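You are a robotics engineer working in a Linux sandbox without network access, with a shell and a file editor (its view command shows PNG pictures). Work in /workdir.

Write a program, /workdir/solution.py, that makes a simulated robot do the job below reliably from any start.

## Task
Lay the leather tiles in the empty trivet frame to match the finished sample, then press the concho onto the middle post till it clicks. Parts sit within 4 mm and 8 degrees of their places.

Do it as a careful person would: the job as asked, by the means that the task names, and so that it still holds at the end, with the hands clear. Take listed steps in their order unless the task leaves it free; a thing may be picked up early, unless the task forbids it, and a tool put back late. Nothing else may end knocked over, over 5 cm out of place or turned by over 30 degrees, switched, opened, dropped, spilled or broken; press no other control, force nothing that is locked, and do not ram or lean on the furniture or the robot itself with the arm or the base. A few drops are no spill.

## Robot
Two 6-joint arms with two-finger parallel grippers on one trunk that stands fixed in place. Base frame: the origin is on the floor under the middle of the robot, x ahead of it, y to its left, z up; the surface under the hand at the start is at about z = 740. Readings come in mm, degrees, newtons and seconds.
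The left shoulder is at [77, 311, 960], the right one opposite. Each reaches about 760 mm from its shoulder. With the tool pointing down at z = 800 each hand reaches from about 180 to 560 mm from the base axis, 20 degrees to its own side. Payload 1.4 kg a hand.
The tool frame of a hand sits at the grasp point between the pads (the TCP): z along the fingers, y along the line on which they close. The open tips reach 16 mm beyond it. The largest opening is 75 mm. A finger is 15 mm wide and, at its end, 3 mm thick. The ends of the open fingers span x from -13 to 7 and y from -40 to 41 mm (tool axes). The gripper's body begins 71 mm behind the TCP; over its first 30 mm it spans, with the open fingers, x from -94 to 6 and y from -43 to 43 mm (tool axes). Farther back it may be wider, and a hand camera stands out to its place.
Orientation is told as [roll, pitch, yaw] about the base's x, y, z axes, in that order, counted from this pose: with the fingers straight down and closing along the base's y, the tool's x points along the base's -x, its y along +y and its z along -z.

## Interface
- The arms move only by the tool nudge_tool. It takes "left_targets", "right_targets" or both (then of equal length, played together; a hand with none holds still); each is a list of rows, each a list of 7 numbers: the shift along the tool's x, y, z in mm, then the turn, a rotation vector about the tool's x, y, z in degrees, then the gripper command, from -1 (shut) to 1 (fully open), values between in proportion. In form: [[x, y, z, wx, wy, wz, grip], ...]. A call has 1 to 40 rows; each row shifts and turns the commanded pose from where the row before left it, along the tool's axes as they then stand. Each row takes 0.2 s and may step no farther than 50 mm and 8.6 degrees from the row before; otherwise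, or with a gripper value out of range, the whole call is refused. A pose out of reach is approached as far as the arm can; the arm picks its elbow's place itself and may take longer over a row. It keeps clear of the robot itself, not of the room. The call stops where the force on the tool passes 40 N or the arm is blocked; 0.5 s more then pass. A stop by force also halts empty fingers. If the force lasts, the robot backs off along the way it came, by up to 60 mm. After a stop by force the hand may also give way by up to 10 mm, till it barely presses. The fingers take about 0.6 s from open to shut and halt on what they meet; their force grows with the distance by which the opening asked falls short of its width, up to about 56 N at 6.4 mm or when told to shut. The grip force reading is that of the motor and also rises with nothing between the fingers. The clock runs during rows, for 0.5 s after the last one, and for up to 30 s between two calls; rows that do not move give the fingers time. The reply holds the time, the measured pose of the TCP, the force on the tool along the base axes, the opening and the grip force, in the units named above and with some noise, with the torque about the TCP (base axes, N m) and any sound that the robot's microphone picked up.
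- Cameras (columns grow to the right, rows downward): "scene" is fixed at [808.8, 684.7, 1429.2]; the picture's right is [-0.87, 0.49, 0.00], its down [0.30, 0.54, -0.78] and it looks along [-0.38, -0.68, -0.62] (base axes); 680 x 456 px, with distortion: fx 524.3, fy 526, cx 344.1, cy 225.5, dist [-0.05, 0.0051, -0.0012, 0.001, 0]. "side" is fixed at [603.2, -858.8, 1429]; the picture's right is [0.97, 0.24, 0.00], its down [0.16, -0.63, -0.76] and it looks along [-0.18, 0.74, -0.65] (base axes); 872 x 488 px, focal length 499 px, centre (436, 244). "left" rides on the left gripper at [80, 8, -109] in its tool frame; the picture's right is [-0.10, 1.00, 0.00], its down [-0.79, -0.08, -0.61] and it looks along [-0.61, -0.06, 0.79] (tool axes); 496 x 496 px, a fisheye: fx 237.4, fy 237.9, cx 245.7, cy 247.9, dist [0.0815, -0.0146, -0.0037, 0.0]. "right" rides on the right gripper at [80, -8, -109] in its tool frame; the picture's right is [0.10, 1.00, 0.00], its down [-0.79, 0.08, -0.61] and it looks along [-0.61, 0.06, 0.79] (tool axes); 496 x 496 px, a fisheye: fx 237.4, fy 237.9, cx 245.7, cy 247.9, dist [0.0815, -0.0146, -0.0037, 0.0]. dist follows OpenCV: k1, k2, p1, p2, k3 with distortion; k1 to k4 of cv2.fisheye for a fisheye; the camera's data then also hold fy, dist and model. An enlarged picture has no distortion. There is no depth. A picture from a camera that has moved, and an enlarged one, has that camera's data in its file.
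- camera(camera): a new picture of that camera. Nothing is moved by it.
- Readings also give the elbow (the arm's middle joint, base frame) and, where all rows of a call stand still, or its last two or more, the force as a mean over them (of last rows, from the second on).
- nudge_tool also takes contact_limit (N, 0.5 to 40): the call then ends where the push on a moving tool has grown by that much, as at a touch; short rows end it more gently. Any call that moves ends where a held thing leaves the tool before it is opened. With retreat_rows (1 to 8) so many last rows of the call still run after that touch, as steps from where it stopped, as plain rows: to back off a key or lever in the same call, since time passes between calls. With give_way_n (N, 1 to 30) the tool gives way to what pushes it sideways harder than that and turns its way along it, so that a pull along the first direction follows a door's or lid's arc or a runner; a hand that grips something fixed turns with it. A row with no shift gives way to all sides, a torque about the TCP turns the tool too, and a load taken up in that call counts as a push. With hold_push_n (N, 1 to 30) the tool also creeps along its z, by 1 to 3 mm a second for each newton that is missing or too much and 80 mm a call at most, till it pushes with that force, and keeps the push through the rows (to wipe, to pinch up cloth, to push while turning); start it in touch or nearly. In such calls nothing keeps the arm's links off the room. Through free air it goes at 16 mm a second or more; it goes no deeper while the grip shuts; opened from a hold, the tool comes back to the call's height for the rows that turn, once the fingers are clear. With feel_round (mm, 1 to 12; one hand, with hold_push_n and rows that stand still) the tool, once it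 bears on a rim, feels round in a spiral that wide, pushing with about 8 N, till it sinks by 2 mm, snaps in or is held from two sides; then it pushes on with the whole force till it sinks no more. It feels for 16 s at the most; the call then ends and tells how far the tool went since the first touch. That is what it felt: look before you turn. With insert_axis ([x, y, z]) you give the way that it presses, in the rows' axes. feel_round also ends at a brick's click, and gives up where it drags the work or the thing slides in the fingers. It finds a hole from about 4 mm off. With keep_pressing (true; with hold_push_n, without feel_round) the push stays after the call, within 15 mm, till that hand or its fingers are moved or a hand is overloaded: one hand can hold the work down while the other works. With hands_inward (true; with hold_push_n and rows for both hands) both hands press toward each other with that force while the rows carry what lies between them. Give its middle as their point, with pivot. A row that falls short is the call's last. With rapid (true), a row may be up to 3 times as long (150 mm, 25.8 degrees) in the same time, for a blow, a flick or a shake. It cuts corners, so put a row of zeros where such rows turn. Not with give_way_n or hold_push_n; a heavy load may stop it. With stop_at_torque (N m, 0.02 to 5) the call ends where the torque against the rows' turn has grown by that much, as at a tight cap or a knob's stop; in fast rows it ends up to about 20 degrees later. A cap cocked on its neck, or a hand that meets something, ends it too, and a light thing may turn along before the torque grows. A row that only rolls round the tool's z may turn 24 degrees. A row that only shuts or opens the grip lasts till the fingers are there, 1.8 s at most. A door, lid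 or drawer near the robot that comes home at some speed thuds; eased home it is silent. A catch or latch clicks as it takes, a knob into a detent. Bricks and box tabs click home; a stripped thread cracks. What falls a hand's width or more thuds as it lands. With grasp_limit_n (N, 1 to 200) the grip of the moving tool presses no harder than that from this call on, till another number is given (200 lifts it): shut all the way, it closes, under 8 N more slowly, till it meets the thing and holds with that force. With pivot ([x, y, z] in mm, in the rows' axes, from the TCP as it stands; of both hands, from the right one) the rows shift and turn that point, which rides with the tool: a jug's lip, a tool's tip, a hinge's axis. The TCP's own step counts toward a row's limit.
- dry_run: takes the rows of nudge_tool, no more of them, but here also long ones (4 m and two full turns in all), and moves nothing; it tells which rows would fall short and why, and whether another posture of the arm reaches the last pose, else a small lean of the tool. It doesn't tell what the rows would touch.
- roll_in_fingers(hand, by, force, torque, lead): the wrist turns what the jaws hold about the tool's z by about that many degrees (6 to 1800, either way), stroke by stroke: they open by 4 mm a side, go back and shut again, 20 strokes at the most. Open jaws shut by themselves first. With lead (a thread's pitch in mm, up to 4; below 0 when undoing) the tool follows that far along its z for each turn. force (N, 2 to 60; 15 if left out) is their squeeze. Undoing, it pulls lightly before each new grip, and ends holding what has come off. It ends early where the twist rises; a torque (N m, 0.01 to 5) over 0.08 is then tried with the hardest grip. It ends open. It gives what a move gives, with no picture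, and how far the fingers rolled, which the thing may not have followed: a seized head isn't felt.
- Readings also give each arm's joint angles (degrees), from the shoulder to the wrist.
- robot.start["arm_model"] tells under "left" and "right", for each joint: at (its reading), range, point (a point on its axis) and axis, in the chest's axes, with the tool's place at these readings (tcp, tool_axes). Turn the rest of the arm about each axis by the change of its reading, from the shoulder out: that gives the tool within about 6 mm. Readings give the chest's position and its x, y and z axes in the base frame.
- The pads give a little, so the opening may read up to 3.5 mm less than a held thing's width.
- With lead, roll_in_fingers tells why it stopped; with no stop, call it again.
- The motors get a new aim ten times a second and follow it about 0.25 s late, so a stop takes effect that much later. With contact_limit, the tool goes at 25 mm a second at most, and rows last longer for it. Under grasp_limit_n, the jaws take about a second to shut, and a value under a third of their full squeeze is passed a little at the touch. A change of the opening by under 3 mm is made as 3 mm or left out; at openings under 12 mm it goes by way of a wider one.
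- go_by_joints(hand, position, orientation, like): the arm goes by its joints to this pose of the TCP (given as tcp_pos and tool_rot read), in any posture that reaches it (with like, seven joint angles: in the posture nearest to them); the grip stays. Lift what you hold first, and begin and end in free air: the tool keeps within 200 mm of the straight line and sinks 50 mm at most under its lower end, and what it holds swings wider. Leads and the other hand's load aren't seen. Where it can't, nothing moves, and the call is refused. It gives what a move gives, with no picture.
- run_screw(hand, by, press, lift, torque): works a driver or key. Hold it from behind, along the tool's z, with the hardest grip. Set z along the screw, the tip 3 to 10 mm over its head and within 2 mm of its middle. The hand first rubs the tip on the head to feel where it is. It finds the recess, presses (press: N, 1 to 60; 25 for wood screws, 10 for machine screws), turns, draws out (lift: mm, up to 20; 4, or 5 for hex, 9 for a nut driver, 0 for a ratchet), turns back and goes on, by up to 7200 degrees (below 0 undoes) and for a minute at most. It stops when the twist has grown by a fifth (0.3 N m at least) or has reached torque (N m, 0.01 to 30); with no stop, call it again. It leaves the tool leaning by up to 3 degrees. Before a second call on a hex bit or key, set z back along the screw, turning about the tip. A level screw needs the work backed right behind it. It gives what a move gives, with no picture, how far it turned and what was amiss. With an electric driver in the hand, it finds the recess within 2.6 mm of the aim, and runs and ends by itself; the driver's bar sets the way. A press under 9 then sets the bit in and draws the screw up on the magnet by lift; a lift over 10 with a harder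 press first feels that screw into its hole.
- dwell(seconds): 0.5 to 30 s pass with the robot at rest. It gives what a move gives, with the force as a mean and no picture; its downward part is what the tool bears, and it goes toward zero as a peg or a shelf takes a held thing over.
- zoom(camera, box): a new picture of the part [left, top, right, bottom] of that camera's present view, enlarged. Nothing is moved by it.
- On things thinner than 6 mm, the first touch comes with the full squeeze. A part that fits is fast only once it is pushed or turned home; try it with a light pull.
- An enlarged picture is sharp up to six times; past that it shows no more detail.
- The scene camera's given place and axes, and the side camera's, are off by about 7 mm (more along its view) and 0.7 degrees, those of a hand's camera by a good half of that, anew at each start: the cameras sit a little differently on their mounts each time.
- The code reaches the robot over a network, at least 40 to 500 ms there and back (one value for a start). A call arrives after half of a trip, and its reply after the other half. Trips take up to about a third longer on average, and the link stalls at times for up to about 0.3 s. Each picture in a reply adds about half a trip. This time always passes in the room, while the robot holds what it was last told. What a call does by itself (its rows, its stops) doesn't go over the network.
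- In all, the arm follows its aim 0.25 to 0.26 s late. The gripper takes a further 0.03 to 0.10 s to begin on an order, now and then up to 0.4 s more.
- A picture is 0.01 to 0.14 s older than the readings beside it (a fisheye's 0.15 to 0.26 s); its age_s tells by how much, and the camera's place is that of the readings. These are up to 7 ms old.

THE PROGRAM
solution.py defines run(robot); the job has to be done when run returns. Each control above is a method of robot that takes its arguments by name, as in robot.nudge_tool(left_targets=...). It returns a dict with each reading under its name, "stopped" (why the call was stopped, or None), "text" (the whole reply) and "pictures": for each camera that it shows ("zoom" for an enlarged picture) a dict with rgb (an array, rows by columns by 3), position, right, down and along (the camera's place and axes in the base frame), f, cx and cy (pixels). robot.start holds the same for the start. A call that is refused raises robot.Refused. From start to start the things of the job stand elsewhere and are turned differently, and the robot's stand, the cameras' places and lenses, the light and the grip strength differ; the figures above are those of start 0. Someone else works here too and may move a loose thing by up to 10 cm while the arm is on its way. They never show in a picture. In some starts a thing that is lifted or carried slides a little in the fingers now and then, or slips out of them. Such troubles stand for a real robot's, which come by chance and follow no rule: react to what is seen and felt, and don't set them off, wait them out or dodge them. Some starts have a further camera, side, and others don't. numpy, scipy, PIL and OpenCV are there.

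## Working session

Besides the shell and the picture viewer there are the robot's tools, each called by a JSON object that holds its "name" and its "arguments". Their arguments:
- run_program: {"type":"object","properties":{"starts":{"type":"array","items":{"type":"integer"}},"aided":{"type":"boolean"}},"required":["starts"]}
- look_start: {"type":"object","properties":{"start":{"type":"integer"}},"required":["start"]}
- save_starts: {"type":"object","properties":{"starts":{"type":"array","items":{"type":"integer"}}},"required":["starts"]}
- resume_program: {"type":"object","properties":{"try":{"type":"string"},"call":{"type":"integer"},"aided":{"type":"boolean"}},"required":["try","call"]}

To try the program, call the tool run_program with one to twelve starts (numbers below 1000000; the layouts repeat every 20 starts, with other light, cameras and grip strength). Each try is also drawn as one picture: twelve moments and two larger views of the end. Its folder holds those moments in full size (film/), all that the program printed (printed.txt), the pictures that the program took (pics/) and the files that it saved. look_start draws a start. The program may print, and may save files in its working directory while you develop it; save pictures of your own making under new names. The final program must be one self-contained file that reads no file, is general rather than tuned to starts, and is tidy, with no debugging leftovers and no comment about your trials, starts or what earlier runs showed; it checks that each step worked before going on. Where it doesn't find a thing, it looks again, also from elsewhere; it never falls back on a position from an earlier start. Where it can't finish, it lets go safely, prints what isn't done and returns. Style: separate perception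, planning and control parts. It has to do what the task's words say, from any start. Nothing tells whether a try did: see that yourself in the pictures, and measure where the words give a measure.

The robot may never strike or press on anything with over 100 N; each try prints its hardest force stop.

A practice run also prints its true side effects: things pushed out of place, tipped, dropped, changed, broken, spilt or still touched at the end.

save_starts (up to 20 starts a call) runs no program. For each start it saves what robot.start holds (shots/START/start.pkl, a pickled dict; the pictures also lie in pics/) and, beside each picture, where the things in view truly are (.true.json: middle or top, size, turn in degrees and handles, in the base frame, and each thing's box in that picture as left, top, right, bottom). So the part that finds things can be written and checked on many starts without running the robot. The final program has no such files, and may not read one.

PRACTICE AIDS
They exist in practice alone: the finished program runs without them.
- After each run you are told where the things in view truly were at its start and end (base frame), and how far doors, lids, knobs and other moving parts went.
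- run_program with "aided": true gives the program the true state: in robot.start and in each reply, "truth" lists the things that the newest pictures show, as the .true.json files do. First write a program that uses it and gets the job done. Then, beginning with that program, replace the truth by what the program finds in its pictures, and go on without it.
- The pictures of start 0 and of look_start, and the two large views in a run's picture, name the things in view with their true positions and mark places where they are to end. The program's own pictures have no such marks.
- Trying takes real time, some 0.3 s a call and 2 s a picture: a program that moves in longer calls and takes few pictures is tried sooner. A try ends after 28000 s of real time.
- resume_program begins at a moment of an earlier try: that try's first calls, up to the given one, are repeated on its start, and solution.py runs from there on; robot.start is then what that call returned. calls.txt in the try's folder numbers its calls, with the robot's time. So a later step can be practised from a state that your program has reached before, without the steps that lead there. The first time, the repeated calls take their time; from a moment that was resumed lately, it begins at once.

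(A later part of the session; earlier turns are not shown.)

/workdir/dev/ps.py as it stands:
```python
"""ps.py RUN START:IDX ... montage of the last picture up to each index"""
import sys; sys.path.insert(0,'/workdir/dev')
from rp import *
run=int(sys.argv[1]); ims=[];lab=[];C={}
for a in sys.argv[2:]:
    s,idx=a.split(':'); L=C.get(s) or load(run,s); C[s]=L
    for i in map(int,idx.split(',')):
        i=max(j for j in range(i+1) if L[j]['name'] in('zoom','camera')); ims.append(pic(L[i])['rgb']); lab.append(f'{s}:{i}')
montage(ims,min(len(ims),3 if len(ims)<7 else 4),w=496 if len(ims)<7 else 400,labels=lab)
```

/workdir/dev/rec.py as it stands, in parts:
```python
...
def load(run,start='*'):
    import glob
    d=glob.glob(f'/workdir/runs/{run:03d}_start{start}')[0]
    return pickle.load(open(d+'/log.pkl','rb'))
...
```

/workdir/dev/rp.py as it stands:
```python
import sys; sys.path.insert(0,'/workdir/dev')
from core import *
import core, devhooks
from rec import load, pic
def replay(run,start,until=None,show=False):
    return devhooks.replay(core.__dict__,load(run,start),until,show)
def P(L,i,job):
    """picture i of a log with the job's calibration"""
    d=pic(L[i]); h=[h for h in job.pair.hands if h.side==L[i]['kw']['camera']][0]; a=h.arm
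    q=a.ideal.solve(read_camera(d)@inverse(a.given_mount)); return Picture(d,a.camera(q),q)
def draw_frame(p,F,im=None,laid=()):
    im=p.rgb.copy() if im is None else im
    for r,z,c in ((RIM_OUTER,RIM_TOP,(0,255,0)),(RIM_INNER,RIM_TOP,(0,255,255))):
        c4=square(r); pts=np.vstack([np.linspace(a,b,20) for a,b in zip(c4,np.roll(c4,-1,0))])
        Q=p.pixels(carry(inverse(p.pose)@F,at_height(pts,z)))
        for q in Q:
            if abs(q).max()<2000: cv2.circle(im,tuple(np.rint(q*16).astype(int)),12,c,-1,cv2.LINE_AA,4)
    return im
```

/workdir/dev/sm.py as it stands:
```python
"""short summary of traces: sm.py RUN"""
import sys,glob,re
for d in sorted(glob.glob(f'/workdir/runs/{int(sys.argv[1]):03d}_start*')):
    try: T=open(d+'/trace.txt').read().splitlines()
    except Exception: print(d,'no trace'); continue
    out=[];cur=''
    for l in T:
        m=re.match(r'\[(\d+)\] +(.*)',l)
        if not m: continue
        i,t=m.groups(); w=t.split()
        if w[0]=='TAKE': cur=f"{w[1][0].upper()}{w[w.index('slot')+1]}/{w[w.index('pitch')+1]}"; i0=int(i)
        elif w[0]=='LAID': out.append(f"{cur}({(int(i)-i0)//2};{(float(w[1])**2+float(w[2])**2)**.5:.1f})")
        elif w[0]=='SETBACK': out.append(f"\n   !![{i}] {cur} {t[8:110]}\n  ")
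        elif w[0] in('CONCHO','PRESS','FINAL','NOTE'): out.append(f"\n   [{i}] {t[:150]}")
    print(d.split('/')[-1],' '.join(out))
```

{"name": "run_program", "arguments": {"starts": [101,102,104,105,106,107,108,109,110,111,112,113], "aided": true}}

```text
start 101: the program ran to its end; ended at 2854 s after 1336 calls; force stops 0; side effects: none; picture: runs/020_start101/film.png
truly, at the start (base frame, mm): leather diamond tile middle [350.0, 230.0, 754.0], turned -87.0 degrees; leather diamond tile middle [460.0, -181.0, 754.0], turned -157.0 degrees; leather diamond tile middle [439.0, -286.0, 754.0], turned -177.0 degrees; leather diamond tile middle [413.0, 432.0, 754.0], turned 154.0 degrees; leather diamond tile middle [303.0, 380.0, 754.0], turned 146.0 degrees; leather diamond tile middle [532.0, -338.0, 754.0], turned 6.0 degrees; leather diamond tile middle [517.0, 261.0, 754.0], turned -123.0 degrees; leather diamond tile middle [265.0, -255.0, 754.0], turned -84.0 degrees; leather triangle tile middle [418.0, 203.0, 754.0], turned 61.0 degrees; leather triangle tile middle [406.0, 362.0, 754.0], turned -68.0 degrees; leather triangle tile middle [481.0, -111.0, 754.0], turned 100.0 degrees; leather triangle tile middle [354.0, -163.0, 754.0], turned -81.0 degrees; leather square tile middle [603.0, 319.0, 754.0], turned 178.0 degrees; leather square tile middle [265.0, 230.0, 754.0], turned -46.0 degrees; leather square tile middle [265.0, -140.0, 754.0], turned -45.0 degrees; leather square tile middle [340.0, -288.0, 754.0], turned 33.0 degrees
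truly, at the end (base frame, mm): leather diamond tile middle [464.0, 61.0, 762.0], turned -157.0 degrees; leather diamond tile middle [388.0, 61.0, 762.0], turned 158.0 degrees; leather diamond tile middle [441.0, 7.0, 762.0], turned -68.0 degrees; leather diamond tile middle [441.0, 83.0, 762.0], turned -112.0 degrees; leather diamond tile middle [409.0, 83.0, 762.0], turned 113.0 degrees; leather diamond tile middle [408.0, 6.0, 762.0], turned 67.0 degrees; leather diamond tile middle [387.0, 30.0, 762.0], turned -158.0 degrees; leather diamond tile middle [463.0, 29.0, 762.0], turned -23.0 degrees; leather triangle tile middle [485.0, 45.0, 762.0], turned 0.0 degrees; leather triangle tile middle [364.0, 45.0, 762.0], turned -180.0 degrees; leather triangle tile middle [426.0, 107.0, 762.0], turned 90.0 degrees; leather triangle tile middle [423.0, -17.0, 762.0], turned -90.0 degrees; leather square tile middle [479.0, 100.0, 762.0], turned 135.0 degrees; leather square tile middle [370.0, 99.0, 762.0], turned -45.0 degrees; leather square tile middle [370.0, -9.0, 762.0], turned -45.0 degrees; leather square tile middle [479.0, -9.0, 762.0], turned -45.0 degrees
Not done: the concho is not pressed on
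calls 1337 real 1293 s

start 102: the program ran to its end; ended at 741 s after 601 calls; force stops 0; side effects: none; picture: runs/020_start102/film.png
truly, at the start (base frame, mm): leather diamond tile middle [547.0, 226.0, 754.0], turned -61.0 degrees; leather diamond tile middle [542.0, -444.0, 754.0], turned 94.0 degrees; leather diamond tile middle [416.0, -248.0, 754.0], turned -61.0 degrees; leather diamond tile middle [434.0, 301.0, 754.0], turned -5.0 degrees; leather diamond tile middle [265.0, 245.0, 754.0], turned -94.0 degrees; leather diamond tile middle [509.0, -291.0, 754.0], turned -50.0 degrees; leather diamond tile middle [546.0, 340.0, 754.0], turned 14.0 degrees; leather diamond tile middle [385.0, -450.0, 754.0], turned 91.0 degrees; leather triangle tile middle [471.0, 234.0, 754.0], turned -42.0 degrees; leather triangle tile middle [317.0, 333.0, 754.0], turned 34.0 degrees; leather triangle tile middle [324.0, -439.0, 754.0], turned -82.0 degrees; leather triangle tile middle [435.0, -336.0, 754.0], turned 10.0 degrees; leather square tile middle [438.0, 113.0, 754.0], turned 11.0 degrees; leather square tile middle [340.0, 171.0, 754.0], turned 134.0 degrees; leather square tile middle [265.0, -240.0, 754.0], turned -45.0 degrees; leather square tile middle [350.0, -343.0, 754.0], turned -67.0 degrees
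truly, at the end (base frame, mm): leather diamond tile middle [409.0, -17.0, 762.0], turned -66.0 degrees; leather diamond tile middle [464.0, -71.0, 762.0], turned 158.0 degrees; leather diamond tile middle [441.0, -94.0, 762.0], turned -68.0 degrees; leather diamond tile middle [442.0, -16.0, 762.0], turned -112.0 degrees; leather diamond tile middle [388.0, -71.0, 762.0], turned 22.0 degrees; leather diamond tile middle [388.0, -39.0, 762.0], turned -21.0 degrees; leather diamond tile middle [463.0, -39.0, 762.0], turned 23.0 degrees; leather diamond tile middle [409.0, -93.0, 762.0], turned -113.0 degrees; leather triangle tile middle [364.0, -55.0, 762.0], turned 180.0 degrees; leather triangle tile middle [425.0, 6.0, 762.0], turned 90.0 degrees; leather triangle tile middle [486.0, -54.0, 762.0], turned 0.0 degrees; leather triangle tile middle [424.0, -116.0, 762.0], turned -90.0 degrees; leather square tile middle [479.0, -1.0, 762.0], turned 45.0 degrees; leather square tile middle [371.0, -1.0, 762.0], turned 135.0 degrees; leather square tile middle [371.0, -109.0, 762.0], turned -45.0 degrees; leather square tile middle [479.0, -109.0, 762.0], turned 45.0 degrees
Done.
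calls 602 real 535 s

start 104: the program ran to its end; ended at 831 s after 570 calls; force stops 0; side effects: none; picture: runs/020_start104/film.png
truly, at the start (base frame, mm): leather diamond tile middle [547.0, 75.0, 754.0], turned 13.0 degrees; leather diamond tile middle [300.0, -290.0, 754.0], turned -82.0 degrees; leather diamond tile middle [397.0, -348.0, 754.0], turned 127.0 degrees; leather diamond tile middle [459.0, 245.0, 754.0], turned 42.0 degrees; leather diamond tile middle [269.0, 181.0, 754.0], turned 7.0 degrees; leather diamond tile middle [470.0, -290.0, 754.0], turned -83.0 degrees; leather diamond tile middle [470.0, 80.0, 754.0], turned -100.0 degrees; leather diamond tile middle [215.0, -405.0, 754.0], turned -84.0 degrees; leather triangle tile middle [314.0, 263.0, 754.0], turned 37.0 degrees; leather triangle tile middle [236.0, -28.0, 754.0], turned -28.0 degrees; leather triangle tile middle [403.0, -241.0, 754.0], turned 121.0 degrees; leather triangle tile middle [460.0, -458.0, 754.0], turned -104.0 degrees; leather square tile middle [312.0, 56.0, 754.0], turned 68.0 degrees; leather square tile middle [215.0, 80.0, 754.0], turned -46.0 degrees; leather square tile middle [215.0, -290.0, 754.0], turned -45.0 degrees; leather square tile middle [310.0, -477.0, 754.0], turned -20.0 degrees
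truly, at the end (base frame, mm): leather diamond tile middle [413.0, -90.0, 762.0], turned 22.0 degrees; leather diamond tile middle [337.0, -90.0, 762.0], turned -23.0 degrees; leather diamond tile middle [391.0, -144.0, 762.0], turned -67.0 degrees; leather diamond tile middle [391.0, -67.0, 762.0], turned 67.0 degrees; leather diamond tile middle [337.0, -121.0, 762.0], turned 22.0 degrees; leather diamond tile middle [412.0, -122.0, 762.0], turned -22.0 degrees; leather diamond tile middle [359.0, -67.0, 762.0], turned -68.0 degrees; leather diamond tile middle [360.0, -144.0, 762.0], turned 68.0 degrees; leather triangle tile middle [374.0, -44.0, 762.0], turned 90.0 degrees; leather triangle tile middle [435.0, -106.0, 762.0], turned 0.0 degrees; leather triangle tile middle [314.0, -106.0, 762.0], turned 180.0 degrees; leather triangle tile middle [375.0, -167.0, 762.0], turned -90.0 degrees; leather square tile middle [321.0, -52.0, 762.0], turned 45.0 degrees; leather square tile middle [321.0, -160.0, 762.0], turned 45.0 degrees; leather square tile middle [430.0, -160.0, 762.0], turned 45.0 degrees; leather square tile middle [429.0, -52.0, 762.0], turned 134.0 degrees
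Done.
calls 571 real 550 s

start 105: the program ran to its end; ended at 965 s after 738 calls; force stops 0; side effects: none; picture: runs/020_start105/film.png
truly, at the start (base frame, mm): leather diamond tile middle [400.0, 80.0, 754.0], turned -87.0 degrees; leather diamond tile middle [403.0, -252.0, 754.0], turned -75.0 degrees; leather diamond tile middle [480.0, -260.0, 754.0], turned -87.0 degrees; leather diamond tile middle [461.0, 164.0, 754.0], turned -154.0 degrees; leather diamond tile middle [449.0, 287.0, 754.0], turned -51.0 degrees; leather diamond tile middle [556.0, -261.0, 754.0], turned 67.0 degrees; leather diamond tile middle [378.0, 289.0, 754.0], turned 82.0 degrees; leather diamond tile middle [424.0, -498.0, 754.0], turned -92.0 degrees; leather triangle tile middle [356.0, 178.0, 754.0], turned -32.0 degrees; leather triangle tile middle [542.0, 273.0, 754.0], turned 93.0 degrees; leather triangle tile middle [508.0, -499.0, 754.0], turned -157.0 degrees; leather triangle tile middle [637.0, -461.0, 754.0], turned -79.0 degrees; leather square tile middle [648.0, 250.0, 754.0], turned -19.0 degrees; leather square tile middle [315.0, 80.0, 754.0], turned -46.0 degrees; leather square tile middle [315.0, -290.0, 754.0], turned -45.0 degrees; leather square tile middle [421.0, -383.0, 754.0], turned -126.0 degrees
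truly, at the end (base frame, mm): leather diamond tile middle [514.0, -90.0, 762.0], turned -158.0 degrees; leather diamond tile middle [493.0, -66.0, 762.0], turned 68.0 degrees; leather diamond tile middle [491.0, -142.0, 762.0], turned -68.0 degrees; leather diamond tile middle [438.0, -89.0, 762.0], turned 158.0 degrees; leather diamond tile middle [461.0, -67.0, 762.0], turned -69.0 degrees; leather diamond tile middle [459.0, -143.0, 762.0], turned -113.0 degrees; leather diamond tile middle [437.0, -121.0, 762.0], turned 22.0 degrees; leather diamond tile middle [513.0, -121.0, 762.0], turned -23.0 degrees; leather triangle tile middle [414.0, -104.0, 762.0], turned 180.0 degrees; leather triangle tile middle [477.0, -44.0, 762.0], turned 90.0 degrees; leather triangle tile middle [476.0, -167.0, 762.0], turned -90.0 degrees; leather triangle tile middle [537.0, -105.0, 762.0], turned 0.0 degrees; leather square tile middle [530.0, -52.0, 762.0], turned -45.0 degrees; leather square tile middle [420.0, -159.0, 762.0], turned 45.0 degrees; leather square tile middle [529.0, -159.0, 762.0], turned -45.0 degrees; leather square tile middle [422.0, -51.0, 762.0], turned 45.0 degrees
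Done.
calls 739 real 647 s

start 106: the program ran to its end; ended at 874 s after 674 calls; force stops 0; side effects: none; picture: runs/020_start106/film.png
truly, at the start (base frame, mm): leather diamond tile middle [588.0, 238.0, 754.0], turned 120.0 degrees; leather diamond tile middle [535.0, -427.0, 754.0], turned 166.0 degrees; leather diamond tile middle [429.0, -452.0, 754.0], turned 80.0 degrees; leather diamond tile middle [339.0, 327.0, 754.0], turned 21.0 degrees; leather diamond tile middle [363.0, 167.0, 754.0], turned -12.0 degrees; leather diamond tile middle [365.0, -247.0, 754.0], turned -113.0 degrees; leather diamond tile middle [473.0, 140.0, 754.0], turned -29.0 degrees; leather diamond tile middle [265.0, -355.0, 754.0], turned -84.0 degrees; leather triangle tile middle [530.0, 340.0, 754.0], turned 97.0 degrees; leather triangle tile middle [503.0, 253.0, 754.0], turned -113.0 degrees; leather triangle tile middle [516.0, -197.0, 754.0], turned -101.0 degrees; leather triangle tile middle [459.0, -267.0, 754.0], turned 28.0 degrees; leather square tile middle [607.0, 121.0, 754.0], turned -67.0 degrees; leather square tile middle [265.0, 130.0, 754.0], turned -46.0 degrees; leather square tile middle [265.0, -240.0, 754.0], turned -45.0 degrees; leather square tile middle [415.0, -358.0, 754.0], turned -144.0 degrees
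truly, at the end (base frame, mm): leather diamond tile middle [441.0, -94.0, 762.0], turned 113.0 degrees; leather diamond tile middle [463.0, -71.0, 762.0], turned 158.0 degrees; leather diamond tile middle [464.0, -39.0, 762.0], turned 22.0 degrees; leather diamond tile middle [442.0, -17.0, 762.0], turned -113.0 degrees; leather diamond tile middle [387.0, -71.0, 762.0], turned 22.0 degrees; leather diamond tile middle [409.0, -93.0, 762.0], turned -113.0 degrees; leather diamond tile middle [410.0, -17.0, 762.0], turned -68.0 degrees; leather diamond tile middle [387.0, -40.0, 762.0], turned 158.0 degrees; leather triangle tile middle [426.0, 6.0, 762.0], turned 90.0 degrees; leather triangle tile middle [363.0, -55.0, 762.0], turned -179.0 degrees; leather triangle tile middle [488.0, -57.0, 762.0], turned 0.0 degrees; leather triangle tile middle [425.0, -116.0, 762.0], turned -90.0 degrees; leather square tile middle [480.0, -2.0, 762.0], turned -45.0 degrees; leather square tile middle [370.0, -2.0, 762.0], turned -45.0 degrees; leather square tile middle [480.0, -109.0, 762.0], turned -45.0 degrees; leather square tile middle [371.0, -109.0, 762.0], turned -135.0 degrees
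Done.
calls 675 real 600 s

start 107: the program ran to its end; ended at 922 s after 632 calls; force stops 0; side effects: none; picture: runs/020_start107/film.png
truly, at the start (base frame, mm): leather diamond tile middle [447.0, 280.0, 754.0], turned 2.0 degrees; leather diamond tile middle [513.0, -456.0, 754.0], turned 33.0 degrees; leather diamond tile middle [439.0, -380.0, 754.0], turned -8.0 degrees; leather diamond tile middle [480.0, 79.0, 754.0], turned -176.0 degrees; leather diamond tile middle [296.0, 279.0, 754.0], turned -25.0 degrees; leather diamond tile middle [470.0, -290.0, 754.0], turned -83.0 degrees; leather diamond tile middle [560.0, 69.0, 754.0], turned 93.0 degrees; leather diamond tile middle [215.0, -405.0, 754.0], turned -84.0 degrees; leather triangle tile middle [260.0, 206.0, 754.0], turned -171.0 degrees; leather triangle tile middle [422.0, 206.0, 754.0], turned 42.0 degrees; leather triangle tile middle [397.0, -254.0, 754.0], turned 133.0 degrees; leather triangle tile middle [387.0, -493.0, 754.0], turned 7.0 degrees; leather square tile middle [546.0, 245.0, 754.0], turned 147.0 degrees; leather square tile middle [325.0, 71.0, 754.0], turned -98.0 degrees; leather square tile middle [215.0, -290.0, 754.0], turned -45.0 degrees; leather square tile middle [290.0, -454.0, 754.0], turned -145.0 degrees
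truly, at the end (base frame, mm): leather diamond tile middle [360.0, -67.0, 762.0], turned -67.0 degrees; leather diamond tile middle [391.0, -68.0, 762.0], turned 67.0 degrees; leather diamond tile middle [414.0, -89.0, 762.0], turned 22.0 degrees; leather diamond tile middle [336.0, -88.0, 762.0], turned 158.0 degrees; leather diamond tile middle [337.0, -119.0, 762.0], turned 23.0 degrees; leather diamond tile middle [358.0, -143.0, 762.0], turned 68.0 degrees; leather diamond tile middle [391.0, -142.0, 762.0], turned 113.0 degrees; leather diamond tile middle [412.0, -119.0, 762.0], turned 157.0 degrees; leather triangle tile middle [375.0, -165.0, 762.0], turned -90.0 degrees; leather triangle tile middle [374.0, -43.0, 762.0], turned 90.0 degrees; leather triangle tile middle [313.0, -105.0, 762.0], turned 180.0 degrees; leather triangle tile middle [437.0, -104.0, 762.0], turned 0.0 degrees; leather square tile middle [429.0, -51.0, 762.0], turned 135.0 degrees; leather square tile middle [322.0, -51.0, 762.0], turned -135.0 degrees; leather square tile middle [429.0, -158.0, 762.0], turned 45.0 degrees; leather square tile middle [321.0, -159.0, 762.0], turned 45.0 degrees
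Done.
calls 633 real 599 s

start 108: the program ran to its end; ended at 808 s after 611 calls; force stops 0; side effects: none; picture: runs/020_start108/film.png
truly, at the start (base frame, mm): leather diamond tile middle [378.0, 201.0, 754.0], turned -24.0 degrees; leather diamond tile middle [374.0, -103.0, 754.0], turned -75.0 degrees; leather diamond tile middle [592.0, -314.0, 754.0], turned 87.0 degrees; leather diamond tile middle [424.0, 312.0, 754.0], turned 95.0 degrees; leather diamond tile middle [338.0, 429.0, 754.0], turned 149.0 degrees; leather diamond tile middle [282.0, -25.0, 754.0], turned -84.0 degrees; leather diamond tile middle [477.0, 210.0, 754.0], turned -147.0 degrees; leather diamond tile middle [265.0, -255.0, 754.0], turned -84.0 degrees; leather triangle tile middle [481.0, 406.0, 754.0], turned -2.0 degrees; leather triangle tile middle [580.0, 195.0, 754.0], turned 3.0 degrees; leather triangle tile middle [499.0, -116.0, 754.0], turned -30.0 degrees; leather triangle tile middle [493.0, -336.0, 754.0], turned -51.0 degrees; leather square tile middle [572.0, 337.0, 754.0], turned -136.0 degrees; leather square tile middle [265.0, 230.0, 754.0], turned -46.0 degrees; leather square tile middle [265.0, -140.0, 754.0], turned -45.0 degrees; leather square tile middle [431.0, -216.0, 754.0], turned -32.0 degrees
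truly, at the end (base frame, mm): leather diamond tile middle [464.0, 62.0, 762.0], turned 22.0 degrees; leather diamond tile middle [409.0, 8.0, 762.0], turned 68.0 degrees; leather diamond tile middle [440.0, 8.0, 762.0], turned 113.0 degrees; leather diamond tile middle [442.0, 85.0, 762.0], turned 68.0 degrees; leather diamond tile middle [409.0, 84.0, 762.0], turned 112.0 degrees; leather diamond tile middle [463.0, 29.0, 762.0], turned -22.0 degrees; leather diamond tile middle [388.0, 30.0, 762.0], turned -157.0 degrees; leather diamond tile middle [387.0, 61.0, 762.0], turned 158.0 degrees; leather triangle tile middle [425.0, 106.0, 762.0], turned 90.0 degrees; leather triangle tile middle [364.0, 45.0, 762.0], turned -179.0 degrees; leather triangle tile middle [487.0, 46.0, 762.0], turned -1.0 degrees; leather triangle tile middle [423.0, -16.0, 762.0], turned -90.0 degrees; leather square tile middle [370.0, 98.0, 762.0], turned -135.0 degrees; leather square tile middle [480.0, 99.0, 762.0], turned -45.0 degrees; leather square tile middle [372.0, -10.0, 762.0], turned -45.0 degrees; leather square tile middle [478.0, -10.0, 762.0], turned -45.0 degrees
Done.
calls 612 real 564 s

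start 109: the program ran to its end; ended at 861 s after 548 calls; force stops 0; side effects: none; picture: runs/020_start109/film.png
truly, at the start (base frame, mm): leather diamond tile middle [288.0, 213.0, 754.0], turned -97.0 degrees; leather diamond tile middle [350.0, -190.0, 754.0], turned -82.0 degrees; leather diamond tile middle [476.0, -367.0, 754.0], turned -49.0 degrees; leather diamond tile middle [502.0, 260.0, 754.0], turned 102.0 degrees; leather diamond tile middle [469.0, 391.0, 754.0], turned -27.0 degrees; leather diamond tile middle [520.0, -190.0, 754.0], turned -83.0 degrees; leather diamond tile middle [614.0, 167.0, 754.0], turned 177.0 degrees; leather diamond tile middle [265.0, -305.0, 754.0], turned -84.0 degrees; leather triangle tile middle [395.0, 300.0, 754.0], turned -88.0 degrees; leather triangle tile middle [502.0, 129.0, 754.0], turned 77.0 degrees; leather triangle tile middle [361.0, -401.0, 754.0], turned 126.0 degrees; leather triangle tile middle [405.0, -184.0, 754.0], turned -8.0 degrees; leather square tile middle [588.0, 335.0, 754.0], turned -175.0 degrees; leather square tile middle [358.0, 378.0, 754.0], turned -42.0 degrees; leather square tile middle [265.0, -190.0, 754.0], turned -45.0 degrees; leather square tile middle [363.0, -302.0, 754.0], turned 84.0 degrees
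truly, at the end (base frame, mm): leather diamond tile middle [387.0, -21.0, 762.0], turned 22.0 degrees; leather diamond tile middle [409.0, -43.0, 762.0], turned -112.0 degrees; leather diamond tile middle [440.0, -43.0, 762.0], turned 113.0 degrees; leather diamond tile middle [441.0, 34.0, 762.0], turned 67.0 degrees; leather diamond tile middle [409.0, 33.0, 762.0], turned -67.0 degrees; leather diamond tile middle [464.0, -20.0, 762.0], turned 157.0 degrees; leather diamond tile middle [462.0, 12.0, 762.0], turned -158.0 degrees; leather diamond tile middle [386.0, 10.0, 762.0], turned -23.0 degrees; leather triangle tile middle [364.0, -5.0, 762.0], turned 180.0 degrees; leather triangle tile middle [487.0, -6.0, 762.0], turned 0.0 degrees; leather triangle tile middle [425.0, 56.0, 762.0], turned 89.0 degrees; leather triangle tile middle [426.0, -67.0, 762.0], turned -90.0 degrees; leather square tile middle [480.0, 50.0, 762.0], turned -135.0 degrees; leather square tile middle [371.0, 49.0, 762.0], turned 135.0 degrees; leather square tile middle [479.0, -60.0, 762.0], turned -45.0 degrees; leather square tile middle [370.0, -59.0, 762.0], turned -135.0 degrees
Done.
calls 549 real 547 s

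start 110: the program ran to its end; ended at 889 s after 618 calls; force stops 0; side effects: none; picture: runs/020_start110/film.png
truly, at the start (base frame, mm): leather diamond tile middle [502.0, 201.0, 754.0], turned -136.0 degrees; leather diamond tile middle [300.0, -290.0, 754.0], turned -82.0 degrees; leather diamond tile middle [385.0, -405.0, 754.0], turned -84.0 degrees; leather diamond tile middle [392.0, 175.0, 754.0], turned -100.0 degrees; leather diamond tile middle [309.0, 168.0, 754.0], turned 169.0 degrees; leather diamond tile middle [470.0, -290.0, 754.0], turned -83.0 degrees; leather diamond tile middle [434.0, 18.0, 754.0], turned -176.0 degrees; leather diamond tile middle [380.0, -307.0, 754.0], turned 154.0 degrees; leather triangle tile middle [347.0, 53.0, 754.0], turned -73.0 degrees; leather triangle tile middle [557.0, 38.0, 754.0], turned 75.0 degrees; leather triangle tile middle [536.0, -463.0, 754.0], turned 140.0 degrees; leather triangle tile middle [465.0, -405.0, 754.0], turned -4.0 degrees; leather square tile middle [553.0, 113.0, 754.0], turned 77.0 degrees; leather square tile middle [303.0, 270.0, 754.0], turned 178.0 degrees; leather square tile middle [215.0, -290.0, 754.0], turned -45.0 degrees; leather square tile middle [307.0, -459.0, 754.0], turned 20.0 degrees
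truly, at the end (base frame, mm): leather diamond tile middle [359.0, -67.0, 762.0], turned 112.0 degrees; leather diamond tile middle [359.0, -142.0, 762.0], turned 68.0 degrees; leather diamond tile middle [391.0, -143.0, 762.0], turned -68.0 degrees; leather diamond tile middle [392.0, -66.0, 762.0], turned -113.0 degrees; leather diamond tile middle [335.0, -121.0, 762.0], turned -158.0 degrees; leather diamond tile middle [413.0, -120.0, 762.0], turned 157.0 degrees; leather diamond tile middle [414.0, -89.0, 762.0], turned -158.0 degrees; leather diamond tile middle [337.0, -89.0, 762.0], turned 158.0 degrees; leather triangle tile middle [376.0, -166.0, 762.0], turned -91.0 degrees; leather triangle tile middle [375.0, -44.0, 762.0], turned 90.0 degrees; leather triangle tile middle [437.0, -104.0, 762.0], turned 0.0 degrees; leather triangle tile middle [313.0, -105.0, 762.0], turned -180.0 degrees; leather square tile middle [429.0, -50.0, 762.0], turned 136.0 degrees; leather square tile middle [322.0, -52.0, 762.0], turned -135.0 degrees; leather square tile middle [430.0, -159.0, 762.0], turned -135.0 degrees; leather square tile middle [321.0, -159.0, 762.0], turned -135.0 degrees
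Done.
calls 619 real 585 s

start 111: the program ran to its end; ended at 662 s after 373 calls; force stops 0; side effects: none; picture: runs/020_start111/film.png
truly, at the start (base frame, mm): leather diamond tile middle [548.0, 156.0, 754.0], turned -76.0 degrees; leather diamond tile middle [446.0, -282.0, 754.0], turned -127.0 degrees; leather diamond tile middle [368.0, -223.0, 754.0], turned 111.0 degrees; leather diamond tile middle [381.0, 331.0, 754.0], turned -72.0 degrees; leather diamond tile middle [283.0, 394.0, 754.0], turned 39.0 degrees; leather diamond tile middle [460.0, -173.0, 754.0], turned 178.0 degrees; leather diamond tile middle [559.0, 300.0, 754.0], turned 88.0 degrees; leather diamond tile middle [281.0, -309.0, 754.0], turned 130.0 degrees; leather triangle tile middle [468.0, 370.0, 754.0], turned 129.0 degrees; leather triangle tile middle [470.0, 178.0, 754.0], turned 78.0 degrees; leather triangle tile middle [472.0, -389.0, 754.0], turned -109.0 degrees; leather triangle tile middle [561.0, -346.0, 754.0], turned 168.0 degrees; leather square tile middle [474.0, 265.0, 754.0], turned -29.0 degrees; leather square tile middle [258.0, 146.0, 754.0], turned -76.0 degrees; leather square tile middle [215.0, -190.0, 754.0], turned -45.0 degrees; leather square tile middle [354.0, -397.0, 754.0], turned 1.0 degrees
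truly, at the end (base frame, mm): leather diamond tile middle [548.0, 156.0, 754.0], turned -76.0 degrees; leather diamond tile middle [446.0, -282.0, 754.0], turned -127.0 degrees; leather diamond tile middle [368.0, -223.0, 754.0], turned 111.0 degrees; leather diamond tile middle [391.0, 37.0, 769.0], turned -115.0 degrees; leather diamond tile middle [413.0, 23.0, 762.0], turned 22.0 degrees; leather diamond tile middle [460.0, -173.0, 754.0], turned 178.0 degrees; leather diamond tile middle [559.0, 300.0, 754.0], turned 88.0 degrees; leather diamond tile middle [281.0, -309.0, 754.0], turned 130.0 degrees; leather triangle tile middle [468.0, 370.0, 754.0], turned 129.0 degrees; leather triangle tile middle [470.0, 178.0, 754.0], turned 78.0 degrees; leather triangle tile middle [472.0, -389.0, 754.0], turned -109.0 degrees; leather triangle tile middle [561.0, -346.0, 754.0], turned 168.0 degrees; leather square tile middle [474.0, 265.0, 754.0], turned -29.0 degrees; leather square tile middle [258.0, 146.0, 754.0], turned -76.0 degrees; leather square tile middle [215.0, -190.0, 754.0], turned -45.0 degrees; leather square tile middle [354.0, -397.0, 754.0], turned 1.0 degrees
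Traceback (most recent call last):
  File "/workdir/dev/devhooks.py", line 77, in run
    else: inner(robot)
          ~~~~~^^^^^^^
  File "solution.py", line 1907, in run
    Job(robot).run()
    ~~~~~~~~~~~~~~^^
  File "solution.py", line 1898, in run
    if self.persist(self.get_bearings, 3) and self.persist(self.lay_next_tile, 50):
                                              ~~~~~~~~~~~~^^^^^^^^^^^^^^^^^^^^^^^^
  File "solution.py", line 1876, in persist
    if step():
       ~~~~^^
  File "/workdir/dev/devhooks.py", line 13, in g
    r=o(self,*a,**k)
  File "solution.py", line 1794, in lay_next_tile
    scene = self.carry_out(move, self.lay)
  File "solution.py", line 1771, in carry_out
    self.take(hand, move)
    ~~~~~~~~~^^^^^^^^^^^^
  File "/workdir/dev/devhooks.py", line 13, in g
    r=o(self,*a,**k)
  File "solution.py", line 1656, in take
    place = self.scout.see_again(hand, part, move.place)
  File "/workdir/dev/devhooks.py", line 13, in g
    r=o(self,*a,**k)
  File "solution.py", line 1455, in see_again
    raise Setback(f'the {part.shape.name} has moved')
          ~~~~~~~^^^^^^^^^^^^^^^^^^^^^^^^^^^^^^^^^^^^
  File "/workdir/dev/devhooks.py", line 48, in init
    if sum('SETBACK' in o for o in out)>G.get('_MAX',99): raise Done('too many setbacks')
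                                                          ^^^^^^^^^^^^^^^^^^^^^^^^^^^^^^^
devhooks.Done: too many setbacks

calls 374 real 387 s

start 112: the program ran to its end; ended at 1026 s after 646 calls; force stops 0; side effects: none; picture: runs/020_start112/film.png
truly, at the start (base frame, mm): leather diamond tile middle [278.0, 441.0, 754.0], turned 92.0 degrees; leather diamond tile middle [300.0, -140.0, 754.0], turned -82.0 degrees; leather diamond tile middle [319.0, -247.0, 754.0], turned 48.0 degrees; leather diamond tile middle [323.0, 341.0, 754.0], turned 77.0 degrees; leather diamond tile middle [357.0, 242.0, 754.0], turned 79.0 degrees; leather diamond tile middle [450.0, -139.0, 754.0], turned -45.0 degrees; leather diamond tile middle [460.0, 195.0, 754.0], turned -84.0 degrees; leather diamond tile middle [215.0, -255.0, 754.0], turned -84.0 degrees; leather triangle tile middle [561.0, 346.0, 754.0], turned -84.0 degrees; leather triangle tile middle [539.0, 260.0, 754.0], turned -59.0 degrees; leather triangle tile middle [444.0, -243.0, 754.0], turned 105.0 degrees; leather triangle tile middle [439.0, -329.0, 754.0], turned -168.0 degrees; leather square tile middle [398.0, 333.0, 754.0], turned 174.0 degrees; leather square tile middle [285.0, 224.0, 754.0], turned 170.0 degrees; leather square tile middle [215.0, -140.0, 754.0], turned -45.0 degrees; leather square tile middle [313.0, -352.0, 754.0], turned -49.0 degrees
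truly, at the end (base frame, mm): leather diamond tile middle [337.0, 22.0, 762.0], turned -158.0 degrees; leather diamond tile middle [449.0, -140.0, 754.0], turned -60.0 degrees; leather diamond tile middle [319.0, -247.0, 754.0], turned 48.0 degrees; leather diamond tile middle [357.0, 246.0, 754.0], turned 150.0 degrees; leather diamond tile middle [289.0, -130.0, 754.0], turned 58.0 degrees; leather diamond tile middle [371.0, -12.0, 766.0], turned -113.0 degrees; leather diamond tile middle [458.0, 195.0, 754.0], turned 1.0 degrees; leather diamond tile middle [259.0, -280.0, 754.0], turned -86.0 degrees; leather triangle tile middle [561.0, 346.0, 754.0], turned -84.0 degrees; leather triangle tile middle [539.0, 260.0, 754.0], turned -59.0 degrees; leather triangle tile middle [444.0, -243.0, 754.0], turned 105.0 degrees; leather triangle tile middle [439.0, -329.0, 754.0], turned -168.0 degrees; leather square tile middle [398.0, 333.0, 754.0], turned 174.0 degrees; leather square tile middle [285.0, 224.0, 754.0], turned 170.0 degrees; leather square tile middle [215.0, -140.0, 754.0], turned -45.0 degrees; leather square tile middle [313.0, -352.0, 754.0], turned -49.0 degrees
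Traceback (most recent call last):
  File "/workdir/dev/devhooks.py", line 77, in run
    else: inner(robot)
          ~~~~~^^^^^^^
  File "solution.py", line 1907, in run
    Job(robot).run()
    ~~~~~~~~~~~~~~^^
  File "solution.py", line 1898, in run
    if self.persist(self.get_bearings, 3) and self.persist(self.lay_next_tile, 50):
                                              ~~~~~~~~~~~~^^^^^^^^^^^^^^^^^^^^^^^^
  File "solution.py", line 1876, in persist
    if step():
       ~~~~^^
  File "/workdir/dev/devhooks.py", line 13, in g
    r=o(self,*a,**k)
  File "solution.py", line 1794, in lay_next_tile
    scene = self.carry_out(move, self.lay)
  File "solution.py", line 1771, in carry_out
    self.take(hand, move)
    ~~~~~~~~~^^^^^^^^^^^^
  File "/workdir/dev/devhooks.py", line 13, in g
    r=o(self,*a,**k)
  File "solution.py", line 1656, in take
    place = self.scout.see_again(hand, part, move.place)
  File "/workdir/dev/devhooks.py", line 13, in g
    r=o(self,*a,**k)
  File "solution.py", line 1455, in see_again
    raise Setback(f'the {part.shape.name} has moved')
          ~~~~~~~^^^^^^^^^^^^^^^^^^^^^^^^^^^^^^^^^^^^
  File "/workdir/dev/devhooks.py", line 48, in init
    if sum('SETBACK' in o for o in out)>G.get('_MAX',99): raise Done('too many setbacks')
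                                                          ^^^^^^^^^^^^^^^^^^^^^^^^^^^^^^^
devhooks.Done: too many setbacks

calls 647 real 640 s

start 113: the program ran to its end; ended at 835 s after 589 calls; force stops 0; side effects: none; picture: runs/020_start113/film.png
truly, at the start (base frame, mm): leather diamond tile middle [300.0, 180.0, 754.0], turned -87.0 degrees; leather diamond tile middle [300.0, -190.0, 754.0], turned -82.0 degrees; leather diamond tile middle [450.0, -395.0, 754.0], turned -126.0 degrees; leather diamond tile middle [402.0, 350.0, 754.0], turned 36.0 degrees; leather diamond tile middle [233.0, 324.0, 754.0], turned -93.0 degrees; leather diamond tile middle [470.0, -190.0, 754.0], turned -83.0 degrees; leather diamond tile middle [520.0, 153.0, 754.0], turned -14.0 degrees; leather diamond tile middle [215.0, -305.0, 754.0], turned -84.0 degrees; leather triangle tile middle [313.0, 288.0, 754.0], turned 142.0 degrees; leather triangle tile middle [390.0, 143.0, 754.0], turned 109.0 degrees; leather triangle tile middle [393.0, -253.0, 754.0], turned -80.0 degrees; leather triangle tile middle [298.0, -398.0, 754.0], turned -177.0 degrees; leather square tile middle [510.0, 282.0, 754.0], turned 53.0 degrees; leather square tile middle [215.0, 180.0, 754.0], turned -46.0 degrees; leather square tile middle [215.0, -190.0, 754.0], turned -45.0 degrees; leather square tile middle [300.0, -305.0, 754.0], turned -44.0 degrees
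truly, at the end (base frame, mm): leather diamond tile middle [337.0, -23.0, 762.0], turned -158.0 degrees; leather diamond tile middle [338.0, 9.0, 762.0], turned -23.0 degrees; leather diamond tile middle [391.0, -44.0, 762.0], turned -68.0 degrees; leather diamond tile middle [392.0, 34.0, 762.0], turned 67.0 degrees; leather diamond tile middle [413.0, 11.0, 762.0], turned -157.0 degrees; leather diamond tile middle [414.0, -20.0, 762.0], turned 158.0 degrees; leather diamond tile middle [359.0, 32.0, 762.0], turned -68.0 degrees; leather diamond tile middle [359.0, -44.0, 762.0], turned 67.0 degrees; leather triangle tile middle [375.0, 56.0, 762.0], turned 91.0 degrees; leather triangle tile middle [438.0, -5.0, 762.0], turned 0.0 degrees; leather triangle tile middle [374.0, -67.0, 762.0], turned -90.0 degrees; leather triangle tile middle [313.0, -5.0, 762.0], turned 180.0 degrees; leather square tile middle [429.0, 48.0, 762.0], turned 45.0 degrees; leather square tile middle [322.0, 50.0, 762.0], turned -45.0 degrees; leather square tile middle [321.0, -60.0, 762.0], turned 45.0 degrees; leather square tile middle [429.0, -58.0, 762.0], turned 135.0 degrees
Done.
calls 590 real 567 s
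```

```bash
cd /workdir; python dev/sm.py 20 | grep -v "inspect laid\|PRESS\|^ *$" | sed -E 's/ ?[LR][0-9]+\/-?[0-9]+\([0-9]+;[0-9.]+\)//g' | cut -c1-130
```

```text
020_start101 
   !![193] L4/0 the diamond has moved
   
   [240] NOTE slid 0.2 0.1 -3.3 -0.1 -0.6 -0.0 
   !![563] R15/0 the frame is not found
   [629] NOTE survey 0 -10.0 1.2 6.2 -0.1 -0.3 -0.1 0.1 0.7 -0.4 -4.0 -1.2 -1.9 0.2 -0.3 0.0 | 10.0 -1.2 7.9 0.0 -1.3 0.1 -0.0 1.3
   !![667] R15/0 the frame is not found
   [729] NOTE survey 0 -10.0 1.2 6.2 -0.1 -0.3 -0.1 0.1 0.7 -0.4 -4.0 -1.2 -1.9 0.2 -0.3 0.0 | 10.0 -1.2 7.9 0.0 -1.3 0.1 -0.0 1.3
   !![755] R15/0 the frame is not found
   [821] NOTE survey 0 -10.0 1.2 6.2 -0.1 -0.3 -0.1 0.1 0.7 -0.4 -4.0 -1.2 -1.9 0.2 -0.3 0.0 | 10.0 -1.2 7.9 0.0 -1.3 0.1 -0.0 1.3
   !![859] R15/0 the frame is not found
   [925] NOTE survey 0 -10.0 1.2 6.2 -0.1 -0.3 -0.1 0.1 0.7 -0.4 -4.0 -1.2 -1.9 0.2 -0.3 0.0 | 10.0 -1.2 7.9 0.0 -1.3 0.1 -0.0 1.3
   !![957] R15/0 the frame is not found
   [1019] NOTE survey 0 -10.0 1.2 6.2 -0.1 -0.3 -0.1 0.1 0.7 -0.4 -4.0 -1.2 -1.9 0.2 -0.3 0.0 | 10.0 -1.2 7.9 0.0 -1.3 0.1 -0.0 1.
   !![1045] R15/0 the frame is not found
   [1111] NOTE survey 0 -10.0 1.2 6.2 -0.1 -0.3 -0.1 0.1 0.7 -0.4 -4.0 -1.2 -1.9 0.2 -0.3 0.0 | 10.0 -1.2 7.9 0.0 -1.3 0.1 -0.0 1.
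   !![1143] R15/0 the frame is not found
   [1209] NOTE survey 0 -10.0 1.2 6.2 -0.1 -0.3 -0.1 0.1 0.7 -0.4 -4.0 -1.2 -1.9 0.2 -0.3 0.0 | 10.0 -1.2 7.9 0.0 -1.3 0.1 -0.0 1.
   !![1235] R15/0 the frame is not found
   [1297] NOTE survey 0 -10.0 1.2 6.2 -0.1 -0.3 -0.1 0.1 0.7 -0.4 -4.0 -1.2 -1.9 0.2 -0.3 0.0 | 10.0 -1.2 7.9 0.0 -1.3 0.1 -0.0 1.
   !![1335] R15/0 the frame is not found
020_start102 
020_start104 
   [110] NOTE slid 0.5 -0.3 3.2 -0.3 -0.1 0.1 
   [288] NOTE slid -0.0 0.1 -2.3 0.4 -1.0 0.2 
   !![519] RC/0 the right hand fell short
   !![526] LC/0 the concho is not where it was
020_start105 
   !![219] L2/20 a diamond seems out of place
   !![392] R7/0 a diamond seems out of place
   !![402] L1/38 the diamond has moved
   !![414] L1/38 the diamond has moved
   [432] NOTE slid 0.2 0.0 2.8 -0.3 -0.1 -0.1 
020_start106 
   !![164] L2/10 the left hand stopped: stopped in row 10 (left hand): the held thing left the tool; the commanded pose
   [502] NOTE slid 0.3 -1.4 3.1 -0.1 -0.1 0.2 
020_start107 
   !![350] R8/0 the right hand fell short
   !![352] R8/10 the right hand fell short
   
   !![582] RC/0 the right hand fell short
020_start108 
   [264] NOTE slid -0.3 0.1 2.6 0.4 -0.5 -0.2 
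020_start109 
   !![222] R5/0 the diamond has moved
   
   !![478] R15/0 the triangle has moved
   
020_start110 
   !![390] R10/0 the right hand stopped: stopped in row 18 (right hand): the arm was blocked (arm near the robot's body
   
   !![419] R11/10 the right hand fell short
   !![420] R11/-15 the right hand fell short
   !![422] R11/20 the right hand fell short
   !![424] R11/0 the right hand fell short
   
   [464] NOTE slid 0.4 0.3 2.2 -0.0 0.1 0.7 
   !![576] RC/0 the right hand fell short
020_start111 
   !![110] L0/0 the frame is not where it was
   !![139] L1/0 the frame is not where it was
   [169] NOTE slid 0.2 0.1 -0.2 -2.7 6.3 0.5 
   [181] NOTE slid 0.6 0.2 -0.5 -2.8 6.8 0.1 
   !![186] L1/10 the tile does not lie in its place
   [210] NOTE slid 0.1 0.1 0.2 -3.2 6.3 0.8 
   !![215] L1/0 the tile does not lie in its place
   !![225] R1/0 the diamond has moved
   [259] NOTE slid -0.0 -0.1 2.5 0.9 -0.4 1.6 
   !![305] R1/10 the tile does not get between its neighbours
   !![314] L1/0 the diamond has moved
   !![319] L0/0 the diamond has moved
   !![324] L0/10 the diamond has moved
   !![330] R0/10 the diamond has moved
   !![348] L1/10 the diamond has moved
   !![354] R0/0 the diamond has moved
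   !![372] L1/0 the diamond has moved
020_start112 
   !![239] L4/0 the tile does not get between its neighbours
   [293] NOTE slid 0.4 -0.1 0.4 -6.1 2.4 -2.0 
   !![382] R5/-15 the diamond has moved
   !![407] R5/0 the tile does not lie in its place
   [437] NOTE slid 0.4 -0.2 0.8 3.6 10.6 0.2 
   !![440] L0/0 the diamond is not where it should be
   !![444] L0/0 the diamond is not where it should be
   !![458] L1/0 the frame is not where it was
   !![504] L1/10 the tile does not get between its neighbours
   !![553] L2/10 the tile does not get between its neighbours
   !![571] R3/0 the diamond has moved
   !![616] R3/10 the tile does not get between its neighbours
   !![631] L4/0 the diamond has moved
   !![639] R4/0 the diamond has moved
   !![645] L4/10 the diamond has moved
020_start113 
   !![168] L2/10 a diamond seems out of place
   [180] NOTE slid 0.4 -0.3 2.9 -0.0 -0.4 0.0 
   [349] NOTE slid 0.4 -0.0 3.0 0.6 0.4 0.3 
```

```bash
cd /workdir; cat > tmp/t17.py <<'E'
import sys; sys.path.insert(0,'/workdir/dev')
from rp import *
L=load(20,101)
for i in range(520,564):
    if L[i]['name']!='nudge_tool': print(i,L[i]['name'],end='; ')
E
python tmp/t17.py; grep -E "^\[(52[0-9]|53[0-9])\]" runs/020_start101/trace.txt | tail -5| cut -c1-140; python dev/ps.py 20 101:534,537,540 111:86,108,110
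```

```text
520 zoom; 523 zoom; 527 zoom; 529 zoom; 531 zoom; 533 camera; 535 zoom; 537 zoom; 539 zoom; 541 camera; 543 zoom; 545 zoom; 547 zoom; 551 camera; 554 zoom; 556 zoom; 558 zoom; 560 camera; 563 camera; [520]   frame 430.7 42.8 767.9 d 0.9 0.3 0.2 0.1 -0.0 -0.1 [36 34 48 47] 387
[520]  steer z 5.8 miss -0.5 0.8 0.4 0.2 0.2 0.2 lag 0.3 1.6 2.3 aim-read 0.1 1.8 1.8 F 0 -1 -1
[523]   frame 430.1 42.3 768.2 d -0.5 -0.5 0.2 -0.1 0.0 -0.0 [40  0 37 47] 320
[523]   released -0.5 1.8 -0.1 -0.1 -0.2 0.4 q 0.90
[523] LAID -0.5 1.8 0.4
```

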